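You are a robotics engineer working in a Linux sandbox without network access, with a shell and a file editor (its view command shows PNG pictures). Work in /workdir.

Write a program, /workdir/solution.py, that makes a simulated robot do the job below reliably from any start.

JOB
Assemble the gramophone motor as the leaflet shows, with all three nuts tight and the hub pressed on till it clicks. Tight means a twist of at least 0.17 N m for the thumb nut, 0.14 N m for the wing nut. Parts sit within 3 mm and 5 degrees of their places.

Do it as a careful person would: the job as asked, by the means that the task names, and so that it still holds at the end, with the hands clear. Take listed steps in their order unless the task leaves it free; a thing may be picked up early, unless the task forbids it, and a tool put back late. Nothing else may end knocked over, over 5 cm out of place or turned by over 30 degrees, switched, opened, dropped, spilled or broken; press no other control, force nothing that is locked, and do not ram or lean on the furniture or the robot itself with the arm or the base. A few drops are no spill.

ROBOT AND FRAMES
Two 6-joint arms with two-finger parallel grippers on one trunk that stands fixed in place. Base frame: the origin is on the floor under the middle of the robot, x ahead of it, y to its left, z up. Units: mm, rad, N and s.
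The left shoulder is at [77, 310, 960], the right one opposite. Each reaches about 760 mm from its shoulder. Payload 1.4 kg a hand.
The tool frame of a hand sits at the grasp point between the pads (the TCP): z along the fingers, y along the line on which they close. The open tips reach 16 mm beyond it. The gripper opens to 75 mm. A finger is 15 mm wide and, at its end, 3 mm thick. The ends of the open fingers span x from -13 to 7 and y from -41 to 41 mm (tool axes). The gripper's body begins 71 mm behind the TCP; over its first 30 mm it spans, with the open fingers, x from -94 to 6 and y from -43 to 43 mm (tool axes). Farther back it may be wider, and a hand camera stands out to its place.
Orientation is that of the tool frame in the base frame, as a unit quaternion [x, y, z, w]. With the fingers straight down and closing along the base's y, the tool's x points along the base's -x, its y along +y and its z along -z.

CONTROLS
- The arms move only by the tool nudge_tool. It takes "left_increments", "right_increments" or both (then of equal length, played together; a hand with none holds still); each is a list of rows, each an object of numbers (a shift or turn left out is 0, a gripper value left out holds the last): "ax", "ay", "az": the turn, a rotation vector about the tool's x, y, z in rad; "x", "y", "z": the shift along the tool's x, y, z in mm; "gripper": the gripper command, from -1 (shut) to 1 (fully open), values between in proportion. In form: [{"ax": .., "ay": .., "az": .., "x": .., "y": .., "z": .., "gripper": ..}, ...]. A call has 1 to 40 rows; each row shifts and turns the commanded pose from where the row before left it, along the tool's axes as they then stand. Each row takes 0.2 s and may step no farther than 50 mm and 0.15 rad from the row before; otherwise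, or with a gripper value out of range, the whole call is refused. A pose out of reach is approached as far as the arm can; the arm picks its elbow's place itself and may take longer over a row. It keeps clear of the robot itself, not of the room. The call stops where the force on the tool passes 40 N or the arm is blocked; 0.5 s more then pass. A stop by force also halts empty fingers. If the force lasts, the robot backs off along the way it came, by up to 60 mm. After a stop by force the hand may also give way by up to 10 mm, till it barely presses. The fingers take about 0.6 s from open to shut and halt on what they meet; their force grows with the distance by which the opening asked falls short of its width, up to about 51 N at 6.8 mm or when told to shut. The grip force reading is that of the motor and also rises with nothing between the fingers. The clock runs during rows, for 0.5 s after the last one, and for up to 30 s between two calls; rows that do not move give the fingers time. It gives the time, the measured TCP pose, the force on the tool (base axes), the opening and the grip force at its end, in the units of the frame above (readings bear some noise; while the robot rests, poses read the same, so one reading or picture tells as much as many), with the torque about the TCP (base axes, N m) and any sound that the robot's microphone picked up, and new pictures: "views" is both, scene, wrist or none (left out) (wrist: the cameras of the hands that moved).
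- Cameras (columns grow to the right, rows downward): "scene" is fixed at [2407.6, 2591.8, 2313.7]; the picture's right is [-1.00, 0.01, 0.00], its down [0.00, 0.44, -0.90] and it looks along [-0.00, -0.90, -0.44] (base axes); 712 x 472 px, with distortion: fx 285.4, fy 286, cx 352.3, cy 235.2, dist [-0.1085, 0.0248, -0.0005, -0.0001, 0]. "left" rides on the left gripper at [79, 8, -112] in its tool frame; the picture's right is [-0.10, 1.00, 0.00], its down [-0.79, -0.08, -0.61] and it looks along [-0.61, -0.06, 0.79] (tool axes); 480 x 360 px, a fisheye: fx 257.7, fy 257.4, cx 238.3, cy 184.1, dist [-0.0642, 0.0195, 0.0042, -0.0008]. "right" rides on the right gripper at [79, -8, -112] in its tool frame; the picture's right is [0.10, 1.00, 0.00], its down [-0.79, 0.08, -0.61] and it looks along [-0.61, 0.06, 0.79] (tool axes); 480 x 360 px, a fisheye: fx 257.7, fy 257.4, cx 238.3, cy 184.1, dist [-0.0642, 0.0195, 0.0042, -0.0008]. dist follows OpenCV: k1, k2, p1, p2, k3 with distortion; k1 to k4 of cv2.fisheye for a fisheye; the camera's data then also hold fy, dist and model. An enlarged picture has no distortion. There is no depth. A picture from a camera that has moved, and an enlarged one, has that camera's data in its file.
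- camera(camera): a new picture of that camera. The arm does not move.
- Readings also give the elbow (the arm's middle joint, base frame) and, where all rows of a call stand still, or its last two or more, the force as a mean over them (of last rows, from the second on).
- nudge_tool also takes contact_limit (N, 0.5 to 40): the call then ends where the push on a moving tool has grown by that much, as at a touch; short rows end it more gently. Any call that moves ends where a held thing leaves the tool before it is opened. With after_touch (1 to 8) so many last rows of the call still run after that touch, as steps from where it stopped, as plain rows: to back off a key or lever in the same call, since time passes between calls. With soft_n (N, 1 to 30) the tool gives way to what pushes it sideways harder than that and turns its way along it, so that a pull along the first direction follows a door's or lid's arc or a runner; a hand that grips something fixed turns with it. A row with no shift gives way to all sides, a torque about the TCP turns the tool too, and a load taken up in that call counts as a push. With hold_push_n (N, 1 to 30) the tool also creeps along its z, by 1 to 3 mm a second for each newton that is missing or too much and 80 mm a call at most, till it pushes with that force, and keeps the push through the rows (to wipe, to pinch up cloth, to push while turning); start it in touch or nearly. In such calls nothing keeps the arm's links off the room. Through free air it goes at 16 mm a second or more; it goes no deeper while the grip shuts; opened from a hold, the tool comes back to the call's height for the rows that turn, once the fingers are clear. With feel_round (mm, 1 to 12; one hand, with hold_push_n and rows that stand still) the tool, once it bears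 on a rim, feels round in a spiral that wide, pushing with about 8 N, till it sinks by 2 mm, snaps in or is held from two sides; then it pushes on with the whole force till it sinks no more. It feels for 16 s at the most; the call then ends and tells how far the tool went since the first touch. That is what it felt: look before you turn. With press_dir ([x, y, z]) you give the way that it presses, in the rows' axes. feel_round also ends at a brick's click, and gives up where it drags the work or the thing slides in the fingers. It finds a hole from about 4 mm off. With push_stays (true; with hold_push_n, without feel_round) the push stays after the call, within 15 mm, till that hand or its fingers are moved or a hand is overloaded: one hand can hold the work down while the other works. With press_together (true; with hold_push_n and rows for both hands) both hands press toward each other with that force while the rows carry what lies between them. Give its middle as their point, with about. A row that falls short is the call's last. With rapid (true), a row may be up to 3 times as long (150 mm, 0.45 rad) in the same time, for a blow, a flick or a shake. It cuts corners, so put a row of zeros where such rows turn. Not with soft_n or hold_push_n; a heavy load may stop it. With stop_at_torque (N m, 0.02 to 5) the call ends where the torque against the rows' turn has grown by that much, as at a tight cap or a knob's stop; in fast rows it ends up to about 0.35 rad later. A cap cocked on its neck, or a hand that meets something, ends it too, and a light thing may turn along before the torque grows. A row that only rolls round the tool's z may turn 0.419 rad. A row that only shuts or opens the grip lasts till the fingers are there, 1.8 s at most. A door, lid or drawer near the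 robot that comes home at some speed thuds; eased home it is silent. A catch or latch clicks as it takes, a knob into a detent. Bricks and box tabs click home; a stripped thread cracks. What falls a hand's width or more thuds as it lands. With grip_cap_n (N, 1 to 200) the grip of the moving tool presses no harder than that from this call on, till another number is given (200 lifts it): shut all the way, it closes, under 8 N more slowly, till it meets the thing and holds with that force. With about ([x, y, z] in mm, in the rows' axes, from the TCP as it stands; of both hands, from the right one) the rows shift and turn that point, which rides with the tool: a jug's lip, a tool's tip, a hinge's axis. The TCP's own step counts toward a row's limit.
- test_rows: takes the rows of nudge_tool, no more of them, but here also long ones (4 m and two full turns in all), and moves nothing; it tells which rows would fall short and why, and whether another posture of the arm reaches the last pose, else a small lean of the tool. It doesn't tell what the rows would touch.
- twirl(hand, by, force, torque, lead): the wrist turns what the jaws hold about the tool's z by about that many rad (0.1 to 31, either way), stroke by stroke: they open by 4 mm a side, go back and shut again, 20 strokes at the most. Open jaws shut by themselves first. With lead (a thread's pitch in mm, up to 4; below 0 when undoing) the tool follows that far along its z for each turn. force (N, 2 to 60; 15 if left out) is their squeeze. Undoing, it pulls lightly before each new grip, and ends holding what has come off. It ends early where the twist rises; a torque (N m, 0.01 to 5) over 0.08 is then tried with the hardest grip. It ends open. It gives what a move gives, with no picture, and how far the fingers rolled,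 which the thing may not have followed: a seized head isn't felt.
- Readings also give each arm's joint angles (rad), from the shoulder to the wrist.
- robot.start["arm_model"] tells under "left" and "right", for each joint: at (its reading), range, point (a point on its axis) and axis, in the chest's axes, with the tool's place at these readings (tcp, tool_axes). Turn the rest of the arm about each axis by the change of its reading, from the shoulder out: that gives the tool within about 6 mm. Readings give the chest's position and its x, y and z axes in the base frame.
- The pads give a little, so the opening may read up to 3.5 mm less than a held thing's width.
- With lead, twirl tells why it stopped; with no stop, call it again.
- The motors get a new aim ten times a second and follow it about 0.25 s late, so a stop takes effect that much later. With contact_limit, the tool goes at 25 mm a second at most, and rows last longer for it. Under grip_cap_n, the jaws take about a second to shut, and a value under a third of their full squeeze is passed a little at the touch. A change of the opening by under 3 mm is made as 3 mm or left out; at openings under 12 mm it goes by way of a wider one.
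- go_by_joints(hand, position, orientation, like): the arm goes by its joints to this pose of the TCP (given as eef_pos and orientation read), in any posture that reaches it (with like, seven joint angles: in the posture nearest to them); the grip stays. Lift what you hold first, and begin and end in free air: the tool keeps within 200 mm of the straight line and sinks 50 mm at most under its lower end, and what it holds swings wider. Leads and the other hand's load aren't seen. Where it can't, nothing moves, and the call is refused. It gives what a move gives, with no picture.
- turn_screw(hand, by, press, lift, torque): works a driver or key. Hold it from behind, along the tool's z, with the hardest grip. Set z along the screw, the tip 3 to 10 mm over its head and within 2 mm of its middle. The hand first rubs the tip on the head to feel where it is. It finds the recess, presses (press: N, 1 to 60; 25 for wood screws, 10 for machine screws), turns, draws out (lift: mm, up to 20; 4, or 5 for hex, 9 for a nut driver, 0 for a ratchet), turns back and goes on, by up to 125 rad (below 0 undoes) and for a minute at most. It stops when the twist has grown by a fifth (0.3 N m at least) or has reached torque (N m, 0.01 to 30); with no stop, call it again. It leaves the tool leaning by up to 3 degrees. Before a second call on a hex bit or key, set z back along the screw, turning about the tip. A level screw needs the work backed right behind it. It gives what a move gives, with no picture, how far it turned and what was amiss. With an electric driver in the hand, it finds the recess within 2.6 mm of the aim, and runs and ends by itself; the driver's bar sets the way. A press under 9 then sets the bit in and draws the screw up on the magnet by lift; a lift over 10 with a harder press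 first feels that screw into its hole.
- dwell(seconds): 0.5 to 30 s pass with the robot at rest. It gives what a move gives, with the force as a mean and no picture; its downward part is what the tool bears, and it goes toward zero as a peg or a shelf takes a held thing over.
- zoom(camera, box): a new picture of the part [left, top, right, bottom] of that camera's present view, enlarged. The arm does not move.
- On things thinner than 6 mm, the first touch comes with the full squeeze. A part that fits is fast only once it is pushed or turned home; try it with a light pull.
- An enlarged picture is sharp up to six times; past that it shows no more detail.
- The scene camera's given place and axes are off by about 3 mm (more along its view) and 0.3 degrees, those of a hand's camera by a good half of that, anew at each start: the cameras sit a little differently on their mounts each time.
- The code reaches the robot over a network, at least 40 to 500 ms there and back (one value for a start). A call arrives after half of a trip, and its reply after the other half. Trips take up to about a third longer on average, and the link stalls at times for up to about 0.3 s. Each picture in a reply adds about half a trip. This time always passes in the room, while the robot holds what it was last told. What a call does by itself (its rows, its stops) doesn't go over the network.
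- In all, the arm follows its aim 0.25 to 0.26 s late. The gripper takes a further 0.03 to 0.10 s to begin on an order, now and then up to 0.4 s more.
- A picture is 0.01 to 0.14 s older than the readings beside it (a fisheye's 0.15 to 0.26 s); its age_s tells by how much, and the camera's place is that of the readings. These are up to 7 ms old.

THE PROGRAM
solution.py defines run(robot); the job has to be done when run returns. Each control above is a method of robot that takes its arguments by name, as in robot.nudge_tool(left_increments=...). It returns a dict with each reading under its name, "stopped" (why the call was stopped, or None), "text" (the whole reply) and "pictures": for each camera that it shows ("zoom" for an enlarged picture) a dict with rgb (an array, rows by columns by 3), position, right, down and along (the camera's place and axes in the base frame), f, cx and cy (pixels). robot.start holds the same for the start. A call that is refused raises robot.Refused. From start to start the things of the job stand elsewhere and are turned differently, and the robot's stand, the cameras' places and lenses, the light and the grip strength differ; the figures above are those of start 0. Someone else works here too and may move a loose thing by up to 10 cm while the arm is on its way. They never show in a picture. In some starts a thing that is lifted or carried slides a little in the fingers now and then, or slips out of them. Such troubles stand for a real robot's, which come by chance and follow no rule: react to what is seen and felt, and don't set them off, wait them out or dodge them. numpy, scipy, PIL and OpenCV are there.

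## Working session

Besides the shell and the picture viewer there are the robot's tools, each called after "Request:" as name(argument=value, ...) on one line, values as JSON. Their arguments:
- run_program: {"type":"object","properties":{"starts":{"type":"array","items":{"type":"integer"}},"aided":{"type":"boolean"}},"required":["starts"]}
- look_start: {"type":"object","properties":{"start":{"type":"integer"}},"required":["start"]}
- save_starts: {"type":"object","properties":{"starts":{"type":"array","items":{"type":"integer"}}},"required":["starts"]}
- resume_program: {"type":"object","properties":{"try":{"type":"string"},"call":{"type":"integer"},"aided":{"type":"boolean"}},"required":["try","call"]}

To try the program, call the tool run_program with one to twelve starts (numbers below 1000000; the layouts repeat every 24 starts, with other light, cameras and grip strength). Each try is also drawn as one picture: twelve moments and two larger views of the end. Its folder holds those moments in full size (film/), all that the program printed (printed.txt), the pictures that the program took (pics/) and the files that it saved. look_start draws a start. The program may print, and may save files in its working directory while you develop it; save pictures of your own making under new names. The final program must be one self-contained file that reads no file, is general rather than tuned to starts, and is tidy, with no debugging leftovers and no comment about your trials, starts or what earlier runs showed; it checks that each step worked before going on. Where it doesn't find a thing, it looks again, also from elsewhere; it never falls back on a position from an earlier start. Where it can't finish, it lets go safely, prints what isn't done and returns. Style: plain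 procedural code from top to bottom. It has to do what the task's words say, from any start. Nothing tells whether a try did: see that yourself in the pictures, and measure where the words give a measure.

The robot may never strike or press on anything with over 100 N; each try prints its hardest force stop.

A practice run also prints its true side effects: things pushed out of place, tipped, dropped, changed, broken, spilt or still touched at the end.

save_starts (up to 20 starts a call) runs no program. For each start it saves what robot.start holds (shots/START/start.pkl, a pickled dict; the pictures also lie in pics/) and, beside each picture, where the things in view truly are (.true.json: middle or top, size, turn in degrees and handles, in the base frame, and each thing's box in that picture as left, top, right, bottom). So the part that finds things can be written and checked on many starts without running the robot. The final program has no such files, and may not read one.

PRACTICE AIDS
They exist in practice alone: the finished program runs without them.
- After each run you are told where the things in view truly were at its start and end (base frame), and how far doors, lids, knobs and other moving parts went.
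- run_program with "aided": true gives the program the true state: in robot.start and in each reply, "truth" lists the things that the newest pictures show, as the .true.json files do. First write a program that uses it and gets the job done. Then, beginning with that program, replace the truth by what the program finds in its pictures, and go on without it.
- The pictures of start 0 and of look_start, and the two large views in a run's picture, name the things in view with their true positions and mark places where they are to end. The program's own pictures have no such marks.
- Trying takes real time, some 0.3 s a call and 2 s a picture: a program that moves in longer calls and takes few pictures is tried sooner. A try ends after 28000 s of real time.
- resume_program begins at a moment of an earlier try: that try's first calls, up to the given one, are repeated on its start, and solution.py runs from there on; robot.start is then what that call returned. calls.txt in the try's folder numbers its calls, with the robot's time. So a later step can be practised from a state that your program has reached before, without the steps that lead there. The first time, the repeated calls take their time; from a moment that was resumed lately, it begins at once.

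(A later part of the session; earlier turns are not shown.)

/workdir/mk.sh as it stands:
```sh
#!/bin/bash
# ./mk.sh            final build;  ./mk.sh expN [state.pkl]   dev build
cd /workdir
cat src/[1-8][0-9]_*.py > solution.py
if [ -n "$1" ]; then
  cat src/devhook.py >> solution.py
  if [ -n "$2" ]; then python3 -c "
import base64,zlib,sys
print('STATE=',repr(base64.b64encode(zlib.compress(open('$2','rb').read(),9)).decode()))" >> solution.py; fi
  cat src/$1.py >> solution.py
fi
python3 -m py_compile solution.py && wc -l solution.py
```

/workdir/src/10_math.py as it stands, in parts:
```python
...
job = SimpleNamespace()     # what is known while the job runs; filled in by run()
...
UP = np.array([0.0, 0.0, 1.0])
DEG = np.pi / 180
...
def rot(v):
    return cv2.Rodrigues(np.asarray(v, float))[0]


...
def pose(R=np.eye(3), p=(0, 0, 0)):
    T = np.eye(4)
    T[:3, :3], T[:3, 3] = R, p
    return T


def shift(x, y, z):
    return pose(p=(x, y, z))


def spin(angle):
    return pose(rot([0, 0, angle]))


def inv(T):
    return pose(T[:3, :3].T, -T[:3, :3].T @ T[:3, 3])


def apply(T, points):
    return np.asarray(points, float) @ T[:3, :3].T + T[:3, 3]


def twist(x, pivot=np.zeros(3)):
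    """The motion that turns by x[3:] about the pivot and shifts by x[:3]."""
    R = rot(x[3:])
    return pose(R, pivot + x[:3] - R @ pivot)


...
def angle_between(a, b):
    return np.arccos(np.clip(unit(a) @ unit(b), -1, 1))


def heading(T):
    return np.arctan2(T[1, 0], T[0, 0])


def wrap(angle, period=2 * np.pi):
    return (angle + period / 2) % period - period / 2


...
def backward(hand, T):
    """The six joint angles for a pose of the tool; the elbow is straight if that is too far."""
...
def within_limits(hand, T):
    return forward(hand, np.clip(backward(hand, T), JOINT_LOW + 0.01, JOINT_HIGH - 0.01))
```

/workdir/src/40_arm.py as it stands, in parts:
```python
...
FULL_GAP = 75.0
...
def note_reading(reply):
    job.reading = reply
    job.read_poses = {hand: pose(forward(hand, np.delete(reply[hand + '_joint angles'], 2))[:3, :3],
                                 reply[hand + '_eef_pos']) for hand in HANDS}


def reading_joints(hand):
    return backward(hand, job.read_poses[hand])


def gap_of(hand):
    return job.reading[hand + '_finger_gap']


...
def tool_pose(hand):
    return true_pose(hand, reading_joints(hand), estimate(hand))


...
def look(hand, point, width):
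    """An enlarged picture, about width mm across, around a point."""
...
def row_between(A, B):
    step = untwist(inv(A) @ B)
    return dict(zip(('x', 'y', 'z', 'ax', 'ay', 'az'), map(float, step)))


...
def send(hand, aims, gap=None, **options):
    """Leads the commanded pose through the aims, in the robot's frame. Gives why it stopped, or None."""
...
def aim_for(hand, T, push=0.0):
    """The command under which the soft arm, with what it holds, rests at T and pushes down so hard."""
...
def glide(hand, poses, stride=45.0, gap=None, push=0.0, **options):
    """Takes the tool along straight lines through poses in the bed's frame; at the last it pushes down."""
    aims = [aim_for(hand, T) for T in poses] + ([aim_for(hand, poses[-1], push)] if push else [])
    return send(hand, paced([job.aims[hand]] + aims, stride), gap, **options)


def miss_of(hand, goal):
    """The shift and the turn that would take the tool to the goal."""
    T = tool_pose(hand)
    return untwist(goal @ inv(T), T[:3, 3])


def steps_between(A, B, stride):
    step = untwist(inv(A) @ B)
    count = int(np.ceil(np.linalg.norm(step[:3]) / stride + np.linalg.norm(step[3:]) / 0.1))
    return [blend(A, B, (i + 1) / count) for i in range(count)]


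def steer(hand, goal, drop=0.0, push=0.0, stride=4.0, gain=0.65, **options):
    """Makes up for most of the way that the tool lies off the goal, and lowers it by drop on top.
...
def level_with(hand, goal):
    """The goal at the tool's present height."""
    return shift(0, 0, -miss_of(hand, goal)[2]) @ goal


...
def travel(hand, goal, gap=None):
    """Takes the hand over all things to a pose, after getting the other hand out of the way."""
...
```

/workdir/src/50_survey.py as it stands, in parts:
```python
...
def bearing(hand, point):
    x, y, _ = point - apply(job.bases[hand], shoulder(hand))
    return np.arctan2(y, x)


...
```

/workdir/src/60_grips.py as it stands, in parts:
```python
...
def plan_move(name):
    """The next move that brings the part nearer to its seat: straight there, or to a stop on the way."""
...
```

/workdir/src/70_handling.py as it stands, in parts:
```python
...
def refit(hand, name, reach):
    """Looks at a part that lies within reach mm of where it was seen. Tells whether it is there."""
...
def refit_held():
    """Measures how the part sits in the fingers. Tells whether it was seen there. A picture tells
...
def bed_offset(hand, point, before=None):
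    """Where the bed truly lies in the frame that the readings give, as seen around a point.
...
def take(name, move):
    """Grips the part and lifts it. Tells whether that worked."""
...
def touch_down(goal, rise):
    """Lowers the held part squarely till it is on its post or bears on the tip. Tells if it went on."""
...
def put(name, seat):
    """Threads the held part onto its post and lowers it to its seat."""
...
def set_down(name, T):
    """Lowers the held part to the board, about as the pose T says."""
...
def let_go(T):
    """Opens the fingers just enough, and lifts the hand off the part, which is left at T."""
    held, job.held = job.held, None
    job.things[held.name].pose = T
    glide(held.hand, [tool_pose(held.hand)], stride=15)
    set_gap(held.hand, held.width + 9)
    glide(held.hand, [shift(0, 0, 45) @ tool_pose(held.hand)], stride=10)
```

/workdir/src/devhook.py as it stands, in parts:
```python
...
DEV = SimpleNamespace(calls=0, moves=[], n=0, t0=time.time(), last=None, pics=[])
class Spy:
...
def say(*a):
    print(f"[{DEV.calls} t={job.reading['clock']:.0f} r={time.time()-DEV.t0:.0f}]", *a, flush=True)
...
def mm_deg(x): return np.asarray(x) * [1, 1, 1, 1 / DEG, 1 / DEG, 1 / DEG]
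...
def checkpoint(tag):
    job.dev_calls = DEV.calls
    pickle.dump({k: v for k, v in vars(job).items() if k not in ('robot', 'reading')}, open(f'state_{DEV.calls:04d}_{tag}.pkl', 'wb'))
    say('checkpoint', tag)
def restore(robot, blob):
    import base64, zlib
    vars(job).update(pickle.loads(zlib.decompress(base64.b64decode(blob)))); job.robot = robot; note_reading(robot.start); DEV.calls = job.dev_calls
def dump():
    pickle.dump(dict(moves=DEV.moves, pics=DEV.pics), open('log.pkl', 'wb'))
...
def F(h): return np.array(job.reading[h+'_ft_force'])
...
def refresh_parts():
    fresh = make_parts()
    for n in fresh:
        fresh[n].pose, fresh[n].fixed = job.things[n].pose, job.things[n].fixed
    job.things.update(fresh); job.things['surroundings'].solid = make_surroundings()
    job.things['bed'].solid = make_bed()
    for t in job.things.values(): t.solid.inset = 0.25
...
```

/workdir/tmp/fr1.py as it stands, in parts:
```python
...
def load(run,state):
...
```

Request:
resume_program(try="025_start1", call=277, aided=true)

```text
start 1: the program ran to its end; ended at 485 s after 31 calls; force stops 0; side effects: gm nut1 is still touched; picture: runs/026_start1/film.png
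truly, at the start (base frame, mm): spring barrel middle [664.0, 239.0, 756.0], turned 113.0 degrees; second wheel middle [570.0, -220.0, 788.0], turned -90.0 degrees; turntable spindle middle [570.0, -370.0, 805.0], turned -90.0 degrees; governor middle [570.0, -300.0, 789.0], turned -90.0 degrees; speed brake middle [497.0, -360.0, 790.0], turned -90.0 degrees; pillar middle [490.0, -235.0, 791.0], turned -90.0 degrees; pillar middle [490.0, -295.0, 791.0], turned -90.0 degrees; motor bridge middle [475.0, 233.0, 771.0], turned -90.0 degrees; pawl middle [361.0, 141.0, 757.0], turned 121.0 degrees; ratchet wheel middle [558.0, 176.0, 756.0], turned 27.0 degrees; thumb nut middle [344.0, -198.0, 759.0], turned -60.0 degrees; thumb nut middle [367.0, 208.0, 759.0], turned -106.0 degrees; wing nut middle [314.0, -77.0, 750.0], turned -179.0 degrees; turntable hub middle [615.0, 6.0, 768.0], turned -164.0 degrees; bridge rest middle [475.0, 233.0, 757.0], turned -90.0 degrees; peg board middle [530.0, -295.0, 767.0], turned -90.0 degrees
truly, at the end (base frame, mm): spring barrel middle [465.0, 15.0, 786.0], turned 69.0 degrees; second wheel middle [465.0, -30.0, 798.0], turned -29.0 degrees; turntable spindle middle [465.0, -66.0, 813.0], turned -61.0 degrees; governor middle [465.0, -94.0, 799.0], turned -16.0 degrees; speed brake middle [437.0, -94.0, 798.0], turned -90.0 degrees; pillar middle [465.0, 65.0, 799.0], turned -35.0 degrees; pillar middle [465.0, -136.0, 799.0], turned -173.0 degrees; motor bridge middle [465.0, -35.0, 839.0], turned -90.0 degrees; pawl middle [361.0, 141.0, 757.0], turned 121.0 degrees; ratchet wheel middle [558.0, 176.0, 756.0], turned 27.0 degrees; thumb nut middle [344.0, -198.0, 759.0], turned -60.0 degrees; thumb nut middle [465.0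, 65.0, 848.0], turned -7.0 degrees; wing nut middle [313.0, -77.0, 749.0], turned -180.0 degrees; turntable hub middle [615.0, 6.0, 768.0], turned -164.0 degrees; motor bed middle [465.0, -35.0, 804.0], turned -90.0 degrees; repair board middle [475.0, -35.0, 746.0], turned -90.0 degrees
[278 t=406 r=93] {'name': 'thumb nut', 'centre': [465.0, 65.0, 851.0], 'size': [24.0, 24.0, 14.0], 'yaw': 165.0, 'tilt': 0, 'foot_top_z': [844.0, 858.0]}
[280 t=413 r=103] back [-0.31  0.89 -2.52  0.02  0.11  0.27]
[282 t=418 r=129] z [  1.96 100.13  94.98] tq [0.02, -0.01, 0.05] lag [-0.08 -0.36  0.92 -0.67 -0.6  -0.43] gap 22.0 grip 9.3 F [-4.7  2.2  0.7] snd None
[283 t=422 r=150] z [ 0.5  99.48 95.3 ] tq [-0.01, -0.02, 0.03] lag [-0.17 -0.77  1.77 -1.44 -0.3  -0.25] gap 22.0 grip 9.5 F [-1.5  0.4 -0.4] snd None
[284 t=422 r=152] [465.0, 65.0, 850.0] -8.0 0
[284 t=422 r=152] checkpoint stroke
[286 t=429 r=162] back [-2.64  1.27 -1.49  0.18  0.05 -0.07]
[288 t=434 r=190] z [  0.34 100.62  91.  ] tq [-0.01, -0.03, 0.05] lag [-0.1  -0.63  0.91 -0.9  -0.46 -0.22] gap 22.0 grip 15.1 F [ 2.7 -1.7  0.5] snd None
[289 t=437 r=210] z [ 0.7  99.97 90.35] tq [0.05, 0.0, 0.02] lag [-0.18 -0.34  0.25  0.   -0.47 -0.21] gap 22.0 grip 15.0 F [-2.2  1.1 -0.2] snd None
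[290 t=437 r=213] [465.0, 65.0, 850.0] 172.0 0
[290 t=437 r=213] checkpoint stroke
[292 t=444 r=224] back [-1.32  1.66 -1.88  0.09  0.23  0.16]
[294 t=449 r=254] z [  0.67 100.16  90.1 ] tq [-0.04, -0.06, 0.11] lag [-0.19 -0.8   1.   -0.82 -0.59 -0.19] gap 22.0 grip 15.4 F [ 5.2 -2.8  1. ] snd None
[295 t=453 r=276] z [  0.55 100.01  89.31] tq [-0.02, -0.08, 0.06] lag [-0.19 -0.65  0.58 -0.24 -0.47 -0.27] gap 22.0 grip 14.7 F [-4.6  4.2 -0.5] snd None
[296 t=453 r=279] [465.0, 65.0, 849.0] -7.0 0
[296 t=453 r=279] checkpoint stroke
[298 t=460 r=293] back [-1.01  2.14 -2.18  0.38  0.16  0.27]
[300 t=465 r=328] z [  0.76 100.47  91.7 ] tq [-0.08, -0.05, 0.09] lag [-0.15 -0.66  1.35 -1.32 -0.7  -0.56] gap 22.0 grip 14.5 F [-3.   1.5  1. ] snd None
[301 t=468 r=353] z [ 0.87 99.56 91.82] tq [-0.04, -0.06, 0.07] lag [-0.21 -0.61  1.3  -0.92 -0.47 -0.4 ] gap 22.0 grip 15.2 F [ 5.6 -2.5  2.2] snd None
[302 t=468 r=355] [465.0, 65.0, 849.0] 173.0 0
[302 t=468 r=355] checkpoint stroke
[304 t=476 r=370] back [-2.73  0.47 -3.2   0.21  0.08  0.09]
[306 t=481 r=403] z [ 1.16 99.95 91.41] tq [0.02, -0.06, 0.07] lag [-0.08 -0.69  1.33 -1.15 -0.31 -0.03] gap 22.0 grip 15.1 F [ 1.5 -0.6  0.8] snd None
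[307 t=484 r=422] z [ 0.16 99.26 90.62] tq [-0.08, -0.18, 0.07] lag [-0.26 -0.46  0.77 -0.51 -0.41 -0.34] gap 22.0 grip 14.5 F [-8.5  4.6 -0.3] snd None
[308 t=484 r=425] [465.0, 65.0, 848.0] -7.0 0
[308 t=484 r=425] checkpoint stroke
```

```bash
cd /workdir
cat > src/exp16.py <<'E'
def truth_of(word, near):
    t = DEV.last.get('truth'); t = t['things'] if isinstance(t, dict) else t
    c = [x for x in t if word in x['name']]
    return min(c, key=lambda x: np.linalg.norm(np.array(x['centre'])[:2] - near)) if c else None
def tq(h):
    q=reading_joints(h); lag=DEV.aim-q
    extra={k:v for k,v in job.reading.items() if not k.startswith(('left','right','chest')) and k not in('text','pictures','truth','clock')}
    return f"tq {job.reading[h+'_wrist_torque']} lag {lag/DEG} q6 {q[5]/DEG:.1f} gap {gap_of(h)} grip {job.reading[h+'_gripper_force']} {extra}"
def play(hand, steps, **o):
    rows=[]; A=job.aims[hand]
    for s in steps:
        if np.ndim(s)==0: rows.append({'gripper': float(np.clip(2*s/FULL_GAP-1,-1,1))})
        else: s=within_limits(hand,s); rows.append(row_between(A,s)); A=s
    note_reading(job.robot.nudge_tool(**{hand+'_increments':rows},**o)); DEV.aim=backward(hand,A)
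    job.aims[hand]=job.read_poses[hand] if job.reading['stopped'] else A
    return job.reading['stopped']
def run(robot):
    restore(Spy(robot), STATE)
    try:
        refresh_parts()
        n='left thumb nut'; th=job.things[n]; hand='left'
        G=inv(job.held.pose); mid=bearing(hand, th.seat[:3,3]); job.held=None
        z=91.0
        at=lambda a,z: shift(-1,100.8,z-1.5)@spin(mid+a)@G
        now=lambda: wrap(heading(tool_pose(hand)@inv(G))-mid)
        def arc(a,b,z0,z1,step=0.38):
            k=int(np.ceil(abs(b-a)/step)); return [aim_for(hand,at(x,y)) for x,y in zip(np.linspace(a,b,k+1),np.linspace(z0,z1,k+1))][1:]
        H=105*DEG
        for s in range(13):
            back=arc(now(),H,z,z)
            stop=play(hand,[31]+back+[back[-1]],rapid=True,grip_cap_n=12)
            say('back', mm_deg(miss_of(hand, at(H,z))))
            stop=play(hand,[0]+arc(H,-H,z,z-0.6),rapid=True,stop_at_torque=0.1)
            z-=0.55
            say('turned', now()/DEG, mm_deg(miss_of(hand, at(now(),z))), tq(hand))
            look(hand, th.seat[:3,3], 50); t=truth_of('thumb nut',[465,65]); say(t['centre'],t['yaw'],t['tilt'])
            if stop and t['centre'][2]<846.5: break
        job.G,job.mid,job.z=G,mid,z
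        checkpoint('seated')
    finally:
        dump()
E
./mk.sh exp16 runs/025_start1/state_0277_turned.pkl
```

```text
1639 solution.py
```

Request:
resume_program(try="025_start1", call=277, aided=true)

```text
start 1: the program ran to its end; ended at 493 s after 30 calls; force stops 0; side effects: gm bridge is still touched; gm nut1 is still touched; picture: runs/027_start1/film.png
truly, at the start (base frame, mm): spring barrel middle [664.0, 239.0, 756.0], turned 113.0 degrees; second wheel middle [570.0, -220.0, 788.0], turned -90.0 degrees; turntable spindle middle [570.0, -370.0, 805.0], turned -90.0 degrees; governor middle [570.0, -300.0, 789.0], turned -90.0 degrees; speed brake middle [497.0, -360.0, 790.0], turned -90.0 degrees; pillar middle [490.0, -235.0, 791.0], turned -90.0 degrees; pillar middle [490.0, -295.0, 791.0], turned -90.0 degrees; motor bridge middle [475.0, 233.0, 771.0], turned -90.0 degrees; pawl middle [361.0, 141.0, 757.0], turned 121.0 degrees; ratchet wheel middle [558.0, 176.0, 756.0], turned 27.0 degrees; thumb nut middle [344.0, -198.0, 759.0], turned -60.0 degrees; thumb nut middle [367.0, 208.0, 759.0], turned -106.0 degrees; wing nut middle [314.0, -77.0, 750.0], turned -179.0 degrees; turntable hub middle [615.0, 6.0, 768.0], turned -164.0 degrees; bridge rest middle [475.0, 233.0, 757.0], turned -90.0 degrees; peg board middle [530.0, -295.0, 767.0], turned -90.0 degrees
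truly, at the end (base frame, mm): spring barrel middle [465.0, 15.0, 786.0], turned 69.0 degrees; second wheel middle [465.0, -30.0, 798.0], turned -29.0 degrees; turntable spindle middle [465.0, -66.0, 813.0], turned -61.0 degrees; governor middle [465.0, -94.0, 799.0], turned -16.0 degrees; speed brake middle [437.0, -94.0, 798.0], turned -90.0 degrees; pillar middle [465.0, 65.0, 799.0], turned -35.0 degrees; pillar middle [465.0, -136.0, 799.0], turned -173.0 degrees; motor bridge middle [465.0, -35.0, 839.0], turned -90.0 degrees; pawl middle [361.0, 141.0, 757.0], turned 121.0 degrees; ratchet wheel middle [558.0, 176.0, 756.0], turned 27.0 degrees; thumb nut middle [344.0, -198.0, 759.0], turned -60.0 degrees; thumb nut middle [465.0, 65.0, 845.0], turned -45.0 degrees; wing nut middle [313.0, -77.0, 749.0], turned -180.0 degrees; turntable hub middle [615.0, 6.0, 768.0], turned -164.0 degrees; motor bed middle [465.0, -35.0, 804.0], turned -90.0 degrees; repair board middle [475.0, -35.0, 746.0], turned -90.0 degrees
None, 'head pan, tilt': [0.072, 0.998]}
[289 t=440 r=172] [465.0, 65.0, 848.0] 53.0 0
[290 t=443 r=184] back [-1.84  0.07 -1.58 -0.03  0.03 -0.05]
[291 t=448 r=218] turned -105.07674074166593 [-0.72  0.88  0.9  -0.11  0.03 -0.  ] tq [0.08, 0.03, 0.12] lag [-0.09 -0.38  0.5  -0.14 -0.11 -0.02] q6 -103.9 gap 22.0 grip 15.8 {'stopped': None, 'head pan, tilt': [0.072, 0.998]}
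[292 t=448 r=221] [465.0, 65.0, 848.0] -157.0 0
[293 t=452 r=237] back [-0.72 -0.15 -1.63  0.07  0.07  0.06]
[294 t=456 r=264] turned -105.06196321045255 [-0.92  1.9  -1.35  0.15  0.02 -0.  ] tq [0.06, 0.08, 0.05] lag [-0.1  -0.37  1.   -0.53  0.12 -0.03] q6 -103.8 gap 23.0 grip 11.8 {'stopped': None, 'head pan, tilt': [0.072, 0.998]}
[295 t=456 r=266] [465.0, 65.0, 847.0] -7.0 0
[296 t=460 r=283] back [-2.63 -0.16 -2.01  0.09  0.18  0.35]
[297 t=464 r=308] turned -104.94995701444553 [-0.61  1.37 -0.93  0.23  0.17 -0.  ] tq [0.01, 0.01, 0.09] lag [-0.06  0.02  0.19  0.08  0.13 -0.11] q6 -103.8 gap 22.8 grip 13.3 {'stopped': None, 'head pan, tilt': [0.072, 0.998]}
[298 t=464 r=312] [465.0, 65.0, 846.0] 146.0 0
[299 t=469 r=326] back [-1.72 -0.4  -0.85 -0.02  0.21  0.46]
[300 t=474 r=366] turned -105.10275345465098 [-0.72  0.36 -0.56  0.17 -0.1  -0.  ] tq [0.13, 0.07, 0.04] lag [ 0.08 -0.26  0.61 -0.4   0.18  0.2 ] q6 -104.1 gap 22.0 grip 13.3 {'stopped': None, 'head pan, tilt': [0.072, 0.998]}
[301 t=474 r=369] [465.0, 65.0, 846.0] -67.0 0
[302 t=478 r=388] back [-2.82 -1.49 -1.53  0.16  0.31  0.07]
[303 t=484 r=429] turned -104.72378426939214 [-0.45  1.68 -0.78  0.08 -0.17  0.  ] tq [0.01, 0.05, 0.06] lag [-0.09 -0.45  1.01 -0.58  0.18 -0.37] q6 -103.5 gap 23.0 grip 12.3 {'stopped': None, 'head pan, tilt': [0.072, 0.998]}
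[304 t=484 r=431] [465.0, 65.0, 845.0] 83.0 0
[305 t=488 r=452] back [-1.63 -0.51 -0.95  0.08  0.15  0.34]
[306 t=488 r=487] STOPPED stopped in row 9 (left hand): the torque grew by the amount asked; the commanded pose is now the measured one
[306 t=493 r=487] turned -37.51274685812823 [-3.35  3.59 -1.84  0.91  0.51 -0.  ] tq [0.01, -0.02, -0.03] lag [ -0.17   6.56 -11.67  22.16  -4.67 -69.49] q6 -34.4 gap 22.0 grip 9.0 {'stopped': 'stopped in row 9 (left hand): the torque grew by the amount asked; the commanded pose is now the measured one', 'head pan, tilt': [0.072, 0.998], 'stopped in row 9 (left hand)': 'the torque grew by the amount asked; the commanded pose is now the measured one'}
[307 t=493 r=490] [465.0, 65.0, 845.0] -45.0 0
[307 t=493 r=490] checkpoint seated
```

```bash
cd /workdir && head -14 runs/027_start1/printed.txt | cut -c1-200; cat runs/027_start1/calls.txt | tail -8 | cut -c1-200; python3 - <<'E'
import pickle
L=pickle.load(open('/workdir/runs/027_start1/log.pkl','rb'))
print(L['moves'][-1]['rep']['text'])
print(L['moves'][-3]['rep']['text'])
import cv2,numpy as np
cv2.imwrite('/workdir/tmp/m.jpg',np.hstack([p['rgb'][::-1,::-1,::-1] for p in L['pics'][-3:]]))
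E
```

```text
[278 t=410 r=12] back [-0.61  1.08 -1.07  0.05  0.15  0.3 ]
[279 t=414 r=40] turned -104.94807123417064 [-0.69  1.03 -0.34 -0.33  0.51  0.  ] tq [-0.02, 0.02, 0.06] lag [-0.26  0.09 -0.06  0.36 -0.51 -0.37] q6 -103.5 gap 23.5 grip 7.6 {'stopped': None, 'head p
[280 t=414 r=42] [465.0, 65.0, 850.0] -44.0 0
[281 t=418 r=53] back [-0.32  1.49 -2.    0.04  0.02  0.29]
[282 t=424 r=89] turned -104.99377323955208 [-2.3   0.23 -0.63 -0.26  0.57  0.  ] tq [0.06, 0.05, 0.07] lag [-0.07 -0.13  0.39  0.15 -0.5  -0.12] q6 -103.8 gap 22.0 grip 11.6 {'stopped': None, 'head p
[283 t=424 r=92] [465.0, 65.0, 849.0] 113.0 0
[284 t=428 r=103] back [-1.83  0.8  -2.28 -0.17  0.24  0.09]
[285 t=432 r=130] turned -105.22122077696913 [-0.8   1.03 -0.71 -0.43  0.28 -0.  ] tq [-0.02, -0.03, 0.1] lag [-0.25 -0.3   0.73 -0.38 -0.5  -0.07] q6 -103.8 gap 23.2 grip 12.5 {'stopped': None, 'head
[286 t=432 r=132] [465.0, 65.0, 849.0] -98.0 0
[287 t=436 r=146] back [ 0.4   1.27 -2.    0.04  0.17  0.08]
[288 t=440 r=170] turned -104.87293127428292 [-1.53 -0.71  1.12 -0.35  0.2  -0.  ] tq [-0.02, -0.06, 0.04] lag [ 0.02 -0.31  0.33  0.03 -0.39 -0.14] q6 -103.7 gap 23.0 grip 14.2 {'stopped': None, 'hea
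[289 t=440 r=172] [465.0, 65.0, 848.0] 53.0 0
[290 t=443 r=184] back [-1.84  0.07 -1.58 -0.03  0.03 -0.05]
[291 t=448 r=218] turned -105.07674074166593 [-0.72  0.88  0.9  -0.11  0.03 -0.  ] tq [0.08, 0.03, 0.12] lag [-0.09 -0.38  0.5  -0.14 -0.11 -0.02] q6 -103.9 gap 22.0 grip 15.8 {'stopped': None, 'head 
300 473.9 s nudge_tool
301 474.2 s zoom
302 477.8 s nudge_tool
303 483.8 s nudge_tool
304 484.1 s zoom
305 487.6 s nudge_tool
306 492.6 s nudge_tool
307 492.9 s zoom
clock: 492.6
left_eef_pos: [464.2, 67.1, 855.6]
left_orientation: [0.529, 0.838, -0.088, 0.103]
left_ft_force: [1.2, -0.4, 1.7]
left_wrist_torque: [0.01, -0.02, -0.03]
left_finger_gap: 22.0
left_gripper_force: 9.0
left_joint angles: [0.51, 0.784, 0.0, 1.213, 0.944, 1.384, -0.599]
left_elbow: [239.9, 198.9, 1147.1]
right_eef_pos: [260.6, -415.0, 994.4]
right_orientation: [0.039, 0.999, 0.0, 0.01]
right_ft_force: [-0.9, 0.9, 0.1]
right_wrist_torque: [0.0, -0.02, 0.01]
right_finger_gap: 25.2
right_gripper_force: 0.0
right_joint angles: [-0.457, -0.019, 0.0, 1.784, 1.358, 1.562, -0.379]
right_elbow: [73.1, -306.9, 1223.9]
left joints allow a turn about the tool's z of: [1.396, -2.793]
chest position: [0.1, -0.0, 960.0]
chest axes: [[1.0, 0.0, 0.0], [0.0, 1.0, 0.0], [0.0, 0.0, 1.0]]
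head pan, tilt: [0.072, 0.998]
stopped in row 9 (left hand): the torque grew by the amount asked; the commanded pose is now the measured one
clock: 483.8
left_eef_pos: [464.8, 71.0, 855.6]
left_orientation: [0.903, 0.404, -0.137, 0.044]
left_ft_force: [-6.1, 1.5, -0.2]
left_wrist_torque: [0.01, 0.05, 0.06]
left_finger_gap: 23.0
left_gripper_force: 12.3
left_joint angles: [0.508, 0.902, 0.0, 1.0, 1.337, 1.299, -1.806]
left_elbow: [258.1, 190.1, 1123.9]
right_eef_pos: [260.4, -415.2, 994.4]
right_orientation: [0.04, 0.999, 0.0, 0.011]
right_ft_force: [0.7, 0.1, 0.5]
right_wrist_torque: [-0.02, -0.06, -0.02]
right_finger_gap: 25.2
right_gripper_force: 0.1
right_joint angles: [-0.457, -0.019, 0.0, 1.784, 1.358, 1.562, -0.379]
right_elbow: [73.1, -306.9, 1223.9]
left joints allow a turn about the tool's z of: [0.175, -0.698]
chest position: [0.1, -0.0, 960.0]
chest axes: [[1.0, 0.0, 0.0], [0.0, 1.0, 0.0], [0.0, 0.0, 1.0]]
head pan, tilt: [0.072, 0.998]
```

View /workdir/tmp/m.jpg

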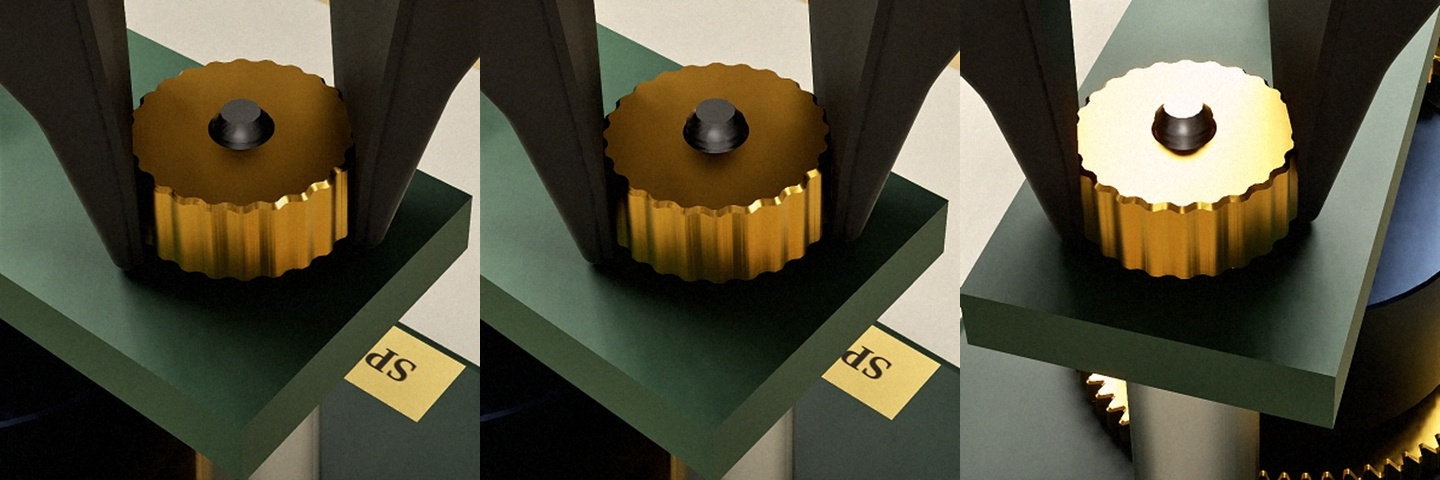

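```bash
cd /workdir && python3 - <<'E'
s=open('src/exp16.py').read()
a=s.index('def run(robot)')
open('src/exp17.py','w').write(s[:a]+'''def run(robot):
    restore(Spy(robot), STATE)
    try:
        n='left thumb nut'; th=job.things[n]; hand='left'
        G,mid=job.G,job.mid
        at=lambda a,z: shift(0,100.3,z)@spin(mid+a)@G
        now=lambda: wrap(heading(tool_pose(hand)@inv(G))-mid)
        play(hand,[31],grip_cap_n=200)
        glide(hand,[at(-20*DEG,87),at(0,87)]); steer(hand,at(0,86.5))
        play(hand,[0]); A=job.aims[hand]; piv=apply(job.read_poses[hand]@inv(tool_pose(hand)),(0,100.3,90))
        for d in (0,1,2,3,4,6,8,11,14,18,22,27,32,40):
            play(hand,[twist(np.r_[0,0,0,0,0,-d*DEG],piv)@A])
            s=tq(hand).replace("'head pan, tilt': [0.072, 0.998]",'')
            look(hand, th.seat[:3,3], 50); t=truth_of('thumb nut',[465,65]); say(d,s,t['yaw'],t['centre'])
    finally:
        dump()
''')
E
./mk.sh exp17 runs/027_start1/state_0307_seated.pkl
```

```text
1630 solution.py
```

Request:
resume_program(try="027_start1", call=307, aided=true)

```text
start 1: the program ran to its end; ended at 520 s after 32 calls; force stops 0; side effects: gm nut1 is still touched; picture: runs/028_start1/film.png
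truly, at the start (base frame, mm): spring barrel middle [664.0, 239.0, 756.0], turned 113.0 degrees; second wheel middle [570.0, -220.0, 788.0], turned -90.0 degrees; turntable spindle middle [570.0, -370.0, 805.0], turned -90.0 degrees; governor middle [570.0, -300.0, 789.0], turned -90.0 degrees; speed brake middle [497.0, -360.0, 790.0], turned -90.0 degrees; pillar middle [490.0, -235.0, 791.0], turned -90.0 degrees; pillar middle [490.0, -295.0, 791.0], turned -90.0 degrees; motor bridge middle [475.0, 233.0, 771.0], turned -90.0 degrees; pawl middle [361.0, 141.0, 757.0], turned 121.0 degrees; ratchet wheel middle [558.0, 176.0, 756.0], turned 27.0 degrees; thumb nut middle [344.0, -198.0, 759.0], turned -60.0 degrees; thumb nut middle [367.0, 208.0, 759.0], turned -106.0 degrees; wing nut middle [314.0, -77.0, 750.0], turned -179.0 degrees; turntable hub middle [615.0, 6.0, 768.0], turned -164.0 degrees; bridge rest middle [475.0, 233.0, 757.0], turned -90.0 degrees; peg board middle [530.0, -295.0, 767.0], turned -90.0 degrees
truly, at the end (base frame, mm): spring barrel middle [465.0, 15.0, 786.0], turned 69.0 degrees; second wheel middle [465.0, -30.0, 798.0], turned -29.0 degrees; turntable spindle middle [465.0, -66.0, 813.0], turned -61.0 degrees; governor middle [465.0, -94.0, 799.0], turned -16.0 degrees; speed brake middle [437.0, -94.0, 798.0], turned -90.0 degrees; pillar middle [465.0, 65.0, 799.0], turned -35.0 degrees; pillar middle [465.0, -136.0, 799.0], turned -173.0 degrees; motor bridge middle [465.0, -35.0, 839.0], turned -90.0 degrees; pawl middle [361.0, 141.0, 757.0], turned 121.0 degrees; ratchet wheel middle [558.0, 176.0, 756.0], turned 27.0 degrees; thumb nut middle [344.0, -198.0, 759.0], turned -60.0 degrees; thumb nut middle [465.0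, 65.0, 845.0], turned -82.0 degrees; wing nut middle [312.0, -77.0, 749.0], turned 180.0 degrees; turntable hub middle [615.0, 6.0, 768.0], turned -164.0 degrees; motor bed middle [465.0, -35.0, 804.0], turned -90.0 degrees; repair board middle [475.0, -35.0, 746.0], turned -90.0 degrees
[310 t=497 r=499]   steer drop 0.0 miss [ 0.2 -0.4 -1.1 -0.1 -0.2 -0.2] z 106.3 slack 0.5 Fz 0.7
[313 t=500 r=511] 0 tq [-0.14, 0.03, 0.0] lag [ 0.05 -0.19  0.28 -0.22  0.09 -0.24] q6 2.6 gap 22.0 grip 54.5 {'stopped': None, } -46.0 [465.0, 65.0, 845.0]
[315 t=501 r=522] 1 tq [0.09, -0.21, 0.02] lag [ 0.06 -0.28  0.41 -0.37 -0.15 -1.2 ] q6 2.6 gap 22.0 grip 54.9 {'stopped': None, } -46.0 [465.0, 65.0, 845.0]
[317 t=503 r=533] 2 tq [-0.13, 0.1, 0.17] lag [-0.   -0.14  0.13 -0.07 -0.14 -1.32] q6 1.7 gap 22.0 grip 55.1 {'stopped': None, } -47.0 [465.0, 65.0, 845.0]
[319 t=504 r=543] 3 tq [-0.13, 0.06, 0.15] lag [ 0.08 -0.23  0.32 -0.27 -0.22 -1.52] q6 0.9 gap 22.0 grip 55.5 {'stopped': None, } -47.0 [465.0, 65.0, 845.0]
[321 t=506 r=553] 4 tq [-0.05, -0.02, 0.15] lag [ 0.01 -0.19  0.22 -0.17 -0.22 -1.42] q6 -0.1 gap 22.0 grip 54.9 {'stopped': None, } -49.0 [465.0, 65.0, 845.0]
[323 t=507 r=562] 6 tq [-0.11, 0.08, 0.14] lag [ 0.06 -0.23  0.32 -0.27 -0.25 -1.65] q6 -1.8 gap 22.0 grip 54.8 {'stopped': None, } -51.0 [465.0, 65.0, 845.0]
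[325 t=509 r=571] 8 tq [0.05, -0.17, 0.16] lag [ 0.13 -0.14  0.24 -0.18 -0.07 -1.52] q6 -3.9 gap 21.8 grip 54.7 {'stopped': None, } -53.0 [465.0, 65.0, 845.0]
[327 t=510 r=581] 11 tq [0.08, -0.21, 0.21] lag [ 0.01 -0.14  0.15 -0.09 -0.37 -2.16] q6 -6.2 gap 21.8 grip 55.5 {'stopped': None, } -55.0 [465.0, 65.0, 845.0]
[329 t=512 r=590] 14 tq [-0.09, 0.06, 0.26] lag [ 0.07  0.25 -0.46  0.45 -0.27 -2.04] q6 -9.2 gap 21.8 grip 55.2 {'stopped': None, } -59.0 [465.0, 65.0, 845.0]
[331 t=514 r=600] 18 tq [0.02, -0.16, 0.29] lag [ 0.03 -0.03 -0.02  0.04 -0.36 -2.45] q6 -12.7 gap 21.8 grip 55.0 {'stopped': None, } -62.0 [465.0, 65.0, 845.0]
[333 t=515 r=609] 22 tq [-0.01, -0.14, 0.33] lag [ 0.12  0.04 -0.1   0.15 -0.39 -3.02] q6 -16.1 gap 21.8 grip 55.5 {'stopped': None, } -66.0 [465.0, 65.0, 845.0]
[335 t=517 r=619] 27 tq [-0.01, -0.16, 0.4] lag [ 0.08 -0.   -0.09  0.18 -0.4  -3.33] q6 -20.6 gap 21.8 grip 54.8 {'stopped': None, } -70.0 [465.0, 65.0, 845.0]
[337 t=518 r=628] 32 tq [-0.06, -0.04, 0.42] lag [ 0.08  0.1  -0.32  0.45 -0.48 -3.92] q6 -25.0 gap 21.8 grip 54.4 {'stopped': None, } -75.0 [465.0, 65.0, 845.0]
[339 t=520 r=637] 40 tq [0.02, -0.15, 0.64] lag [ 0.16 -0.06 -0.03  0.28 -0.46 -4.58] q6 -32.2 gap 21.8 grip 55.1 {'stopped': None, } -82.0 [465.0, 65.0, 845.0]
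```

```bash
cd /workdir
python3 - <<'E'
s=open('src/exp16.py').read()
a=s.index('def run(robot)')
open('src/exp18.py','w').write(s[:a]+'''def run(robot):
    restore(Spy(robot), STATE)
    try:
        refresh_parts()
        th=job.things['left thumb nut']; th.pose=th.seat; th.fixed=True; hand='left'
        play(hand,[33],grip_cap_n=200)
        glide(hand,[shift(0,0,45)@tool_pose(hand)],stride=10)
        job.things['pawl'].pose=pose(rot([0,0,31*DEG]),job.things['pawl'].pose[:3,3])@shift(-7.5,0,0)
        for n in ('pawl','ratchet','hub'):
          th=job.things[n]
          for k in range(3):
            mv=plan_move(n)
            if mv is None: say('NO MOVE',n); return
            say('=====',n,mv.hand,'cost %.2f'%mv.cost,'staging' if mv.rest is not None else '','yaw',round(heading(mv.start)/DEG),round(heading(mv.goal)/DEG),'lean',angle_between(mv.grip[:3,2],-UP)/DEG)
            if not take(n,mv): say('take failed',gap_of(mv.hand)); return
            if mv.rest is not None: set_down(n,mv.goal); let_go(mv.rest); continue
            job.mv=mv; checkpoint('held')
            if n=='hub': break
            if not put(n,mv.goal): say('put failed'); checkpoint('fail'); refit_held(); bed_offset(mv.hand,mv.goal[:3,3]); return
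            let_go(mv.goal); refit(mv.hand,n,3); th.pose=mv.goal; th.fixed=True; checkpoint(n.replace(' ','_')); break
        hand=mv.hand; seat=mv.goal
        travel(hand, shift(0, 0, th.rise + 14) @ seat @ inv(job.held.pose))
        refit_held()
        bed = bed_offset(hand, seat[:3, 3] + th.rise * UP)
        steer(hand, shift(0, 0, th.rise + 9) @ bed @ seat @ inv(job.held.pose), gain=0.8)
        bed = bed_offset(hand, seat[:3, 3] + th.rise * UP, bed)
        goal=bed @ seat @ inv(job.held.pose)
        touch_down(goal, th.rise); job.goal=goal; checkpoint('hubtouch')
        for push in (2,4,7,10,14,18,22,26):
            T=level_with(hand,goal)
            send(hand, steps_between(job.aims[hand], aim_for(hand, T, push), 6))
            say(push, mm_deg(miss_of(hand,goal)), F(hand), job.reading['text'].split('head pan')[1][20:])
            look(hand, seat[:3,3], 90); say(truth_of('hub',[465,-66]))
            if 'click' in job.reading['text']: break
    finally:
        dump()
''')
E
python3 - <<'E'
import pickle
s=pickle.load(open('/workdir/runs/027_start1/state_0307_seated.pkl','rb'))
for n in ('pawl','ratchet','hub'): print(n,s['things'][n].pose[:3,3])
E
./mk.sh exp18 runs/027_start1/state_0307_seated.pkl
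```

```text
pawl [-104.  176.    0.]
ratchet [ 93. 211.   0.]
hub [150.  41.   0.]
1650 solution.py
```

Request:
resume_program(try="027_start1", call=307, aided=true)

```text
start 1: the program ran to its end; ended at 694 s after 143 calls; force stops 0; side effects: gm hub is still touched; picture: runs/029_start1/film.png
truly, at the start (base frame, mm): spring barrel middle [664.0, 239.0, 756.0], turned 113.0 degrees; second wheel middle [570.0, -220.0, 788.0], turned -90.0 degrees; turntable spindle middle [570.0, -370.0, 805.0], turned -90.0 degrees; governor middle [570.0, -300.0, 789.0], turned -90.0 degrees; speed brake middle [497.0, -360.0, 790.0], turned -90.0 degrees; pillar middle [490.0, -235.0, 791.0], turned -90.0 degrees; pillar middle [490.0, -295.0, 791.0], turned -90.0 degrees; motor bridge middle [475.0, 233.0, 771.0], turned -90.0 degrees; pawl middle [361.0, 141.0, 757.0], turned 121.0 degrees; ratchet wheel middle [558.0, 176.0, 756.0], turned 27.0 degrees; thumb nut middle [344.0, -198.0, 759.0], turned -60.0 degrees; thumb nut middle [367.0, 208.0, 759.0], turned -106.0 degrees; wing nut middle [314.0, -77.0, 750.0], turned -179.0 degrees; turntable hub middle [615.0, 6.0, 768.0], turned -164.0 degrees; bridge rest middle [475.0, 233.0, 757.0], turned -90.0 degrees; peg board middle [530.0, -295.0, 767.0], turned -90.0 degrees
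truly, at the end (base frame, mm): spring barrel middle [465.0, 15.0, 786.0], turned 69.0 degrees; second wheel middle [465.0, -30.0, 798.0], turned -29.0 degrees; turntable spindle middle [465.0, -66.0, 813.0], turned -60.0 degrees; governor middle [465.0, -94.0, 799.0], turned -16.0 degrees; speed brake middle [437.0, -94.0, 798.0], turned -90.0 degrees; pillar middle [465.0, 65.0, 799.0], turned -35.0 degrees; pillar middle [465.0, -136.0, 799.0], turned -173.0 degrees; motor bridge middle [465.0, -35.0, 839.0], turned -90.0 degrees; pawl middle [469.0, -11.0, 843.0], turned -90.0 degrees; ratchet wheel middle [465.0, 15.0, 842.0], turned -26.0 degrees; thumb nut middle [344.0, -198.0, 759.0], turned -60.0 degrees; thumb nut middle [465.0, 65.0, 845.0], turned -45.0 degrees; wing nut middle [312.0, -77.0, 749.0], turned 180.0 degrees; turntable hub middle [465.0, -66.0, 861.0], turned -163.0 degrees; motor bed middle [465.0, -35.0, 804.0], turned -90.0 degrees; repair board middle [475.0, -35.0, 746.0], turned -90.0 degrees
eer drop 3.4 miss [ 0.7 -0.7  5.   0.3  0.1  0.2] z 131.5 slack -5.1 Fz -1.6
[431 t=670 r=567]   steer drop 0.3 miss [ 0.9 -1.2 -0.2 -0.  -0.2  0.1] z 131.7 slack -4.6 Fz -1.0
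[432 t=671 r=569]   steer drop 0.3 miss [-0.8 -0.2 -2.4  0.1  0.3  0. ] z 134.1 slack -1.8 Fz -1.1
[433 t=672 r=572]   steer drop 1.0 miss [-0.5  0.2  0.3  0.1  0.2 -0.1] z 133.8 slack -1.1 Fz -1.1
[434 t=674 r=583]   steer drop 7.2 miss [ 1.  -1.1 11.8 -0.4 -0.2 -0.1] z 122.0 slack 4.1 Fz -0.4
[434 t=674 r=583]   touch_down True goal [ -5.24 -28.18 118.58]
[434 t=674 r=583] checkpoint hubtouch
[435 t=675 r=593] 2 [ 0.46 -1.54  0.08 -0.61 -0.42 -0.42] [0.3 0.5 1.6] 8]
[436 t=675 r=596] {'name': 'turntable hub', 'centre': [463.0, -65.0, 863.0], 'size': [48.0, 48.0, 32.0], 'yaw': -164.0, 'tilt': 0, 'foot_top_z': [846.0, 879.0]}
[437 t=678 r=611] 4 [-0.14 -0.57  1.48 -0.55 -0.24 -0.33] [-4.5  4.2  2.6] 8]
[438 t=678 r=614] {'name': 'turntable hub', 'centre': [464.0, -66.0, 862.0], 'size': [48.0, 48.0, 32.0], 'yaw': -164.0, 'tilt': 0, 'foot_top_z': [846.0, 878.0]}
[439 t=680 r=630] 7 [-1.85 -1.49  2.34 -0.5  -0.21 -0.34] [-0.7 -0.2  6.9] 8]
[440 t=680 r=633] {'name': 'turntable hub', 'centre': [465.0, -67.0, 862.0], 'size': [48.0, 48.0, 32.0], 'yaw': -164.0, 'tilt': 0, 'foot_top_z': [846.0, 878.0]}
[441 t=682 r=652] 10 [-1.26 -1.4   3.16 -0.49 -0.45 -0.35] [-1.4  1.1  9.7] 8]
[442 t=682 r=655] {'name': 'turntable hub', 'centre': [465.0, -66.0, 862.0], 'size': [48.0, 48.0, 32.0], 'yaw': -164.0, 'tilt': 0, 'foot_top_z': [846.0, 878.0]}
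[443 t=685 r=673] 14 [-0.19 -2.52  5.26 -0.88 -0.56 -0.43] [-0.8  0.9 12.7] 8]
[444 t=685 r=676] {'name': 'turntable hub', 'centre': [466.0, -67.0, 862.0], 'size': [48.0, 48.0, 32.0], 'yaw': -163.0, 'tilt': 0, 'foot_top_z': [846.0, 878.0]}
[445 t=688 r=694] 18 [ 0.79 -4.16  7.25 -1.   -0.76 -0.51] [-1.   0.5 17.9] 8]
heard: snap
[446 t=688 r=697] {'name': 'turntable hub', 'centre': [465.0, -66.0, 861.0], 'size': [48.0, 48.0, 32.0], 'yaw': -163.0, 'tilt': 0, 'foot_top_z': [845.0, 877.0]}
[447 t=690 r=717] 22 [ 2.05 -6.1  10.25 -1.29 -1.03 -0.55] [-0.4  0.2 22.9] 8]
[448 t=690 r=721] {'name': 'turntable hub', 'centre': [465.0, -66.0, 861.0], 'size': [48.0, 48.0, 32.0], 'yaw': -163.0, 'tilt': 0, 'foot_top_z': [845.0, 877.0]}
[449 t=693 r=740] 26 [ 3.77 -6.77 16.37 -1.86 -1.43 -0.43] [-1.  -0.9 25. ] 8]
[450 t=693 r=744] {'name': 'turntable hub', 'centre': [465.0, -66.0, 861.0], 'size': [48.0, 48.0, 32.0], 'yaw': -163.0, 'tilt': 0, 'foot_top_z': [845.0, 877.0]}
```

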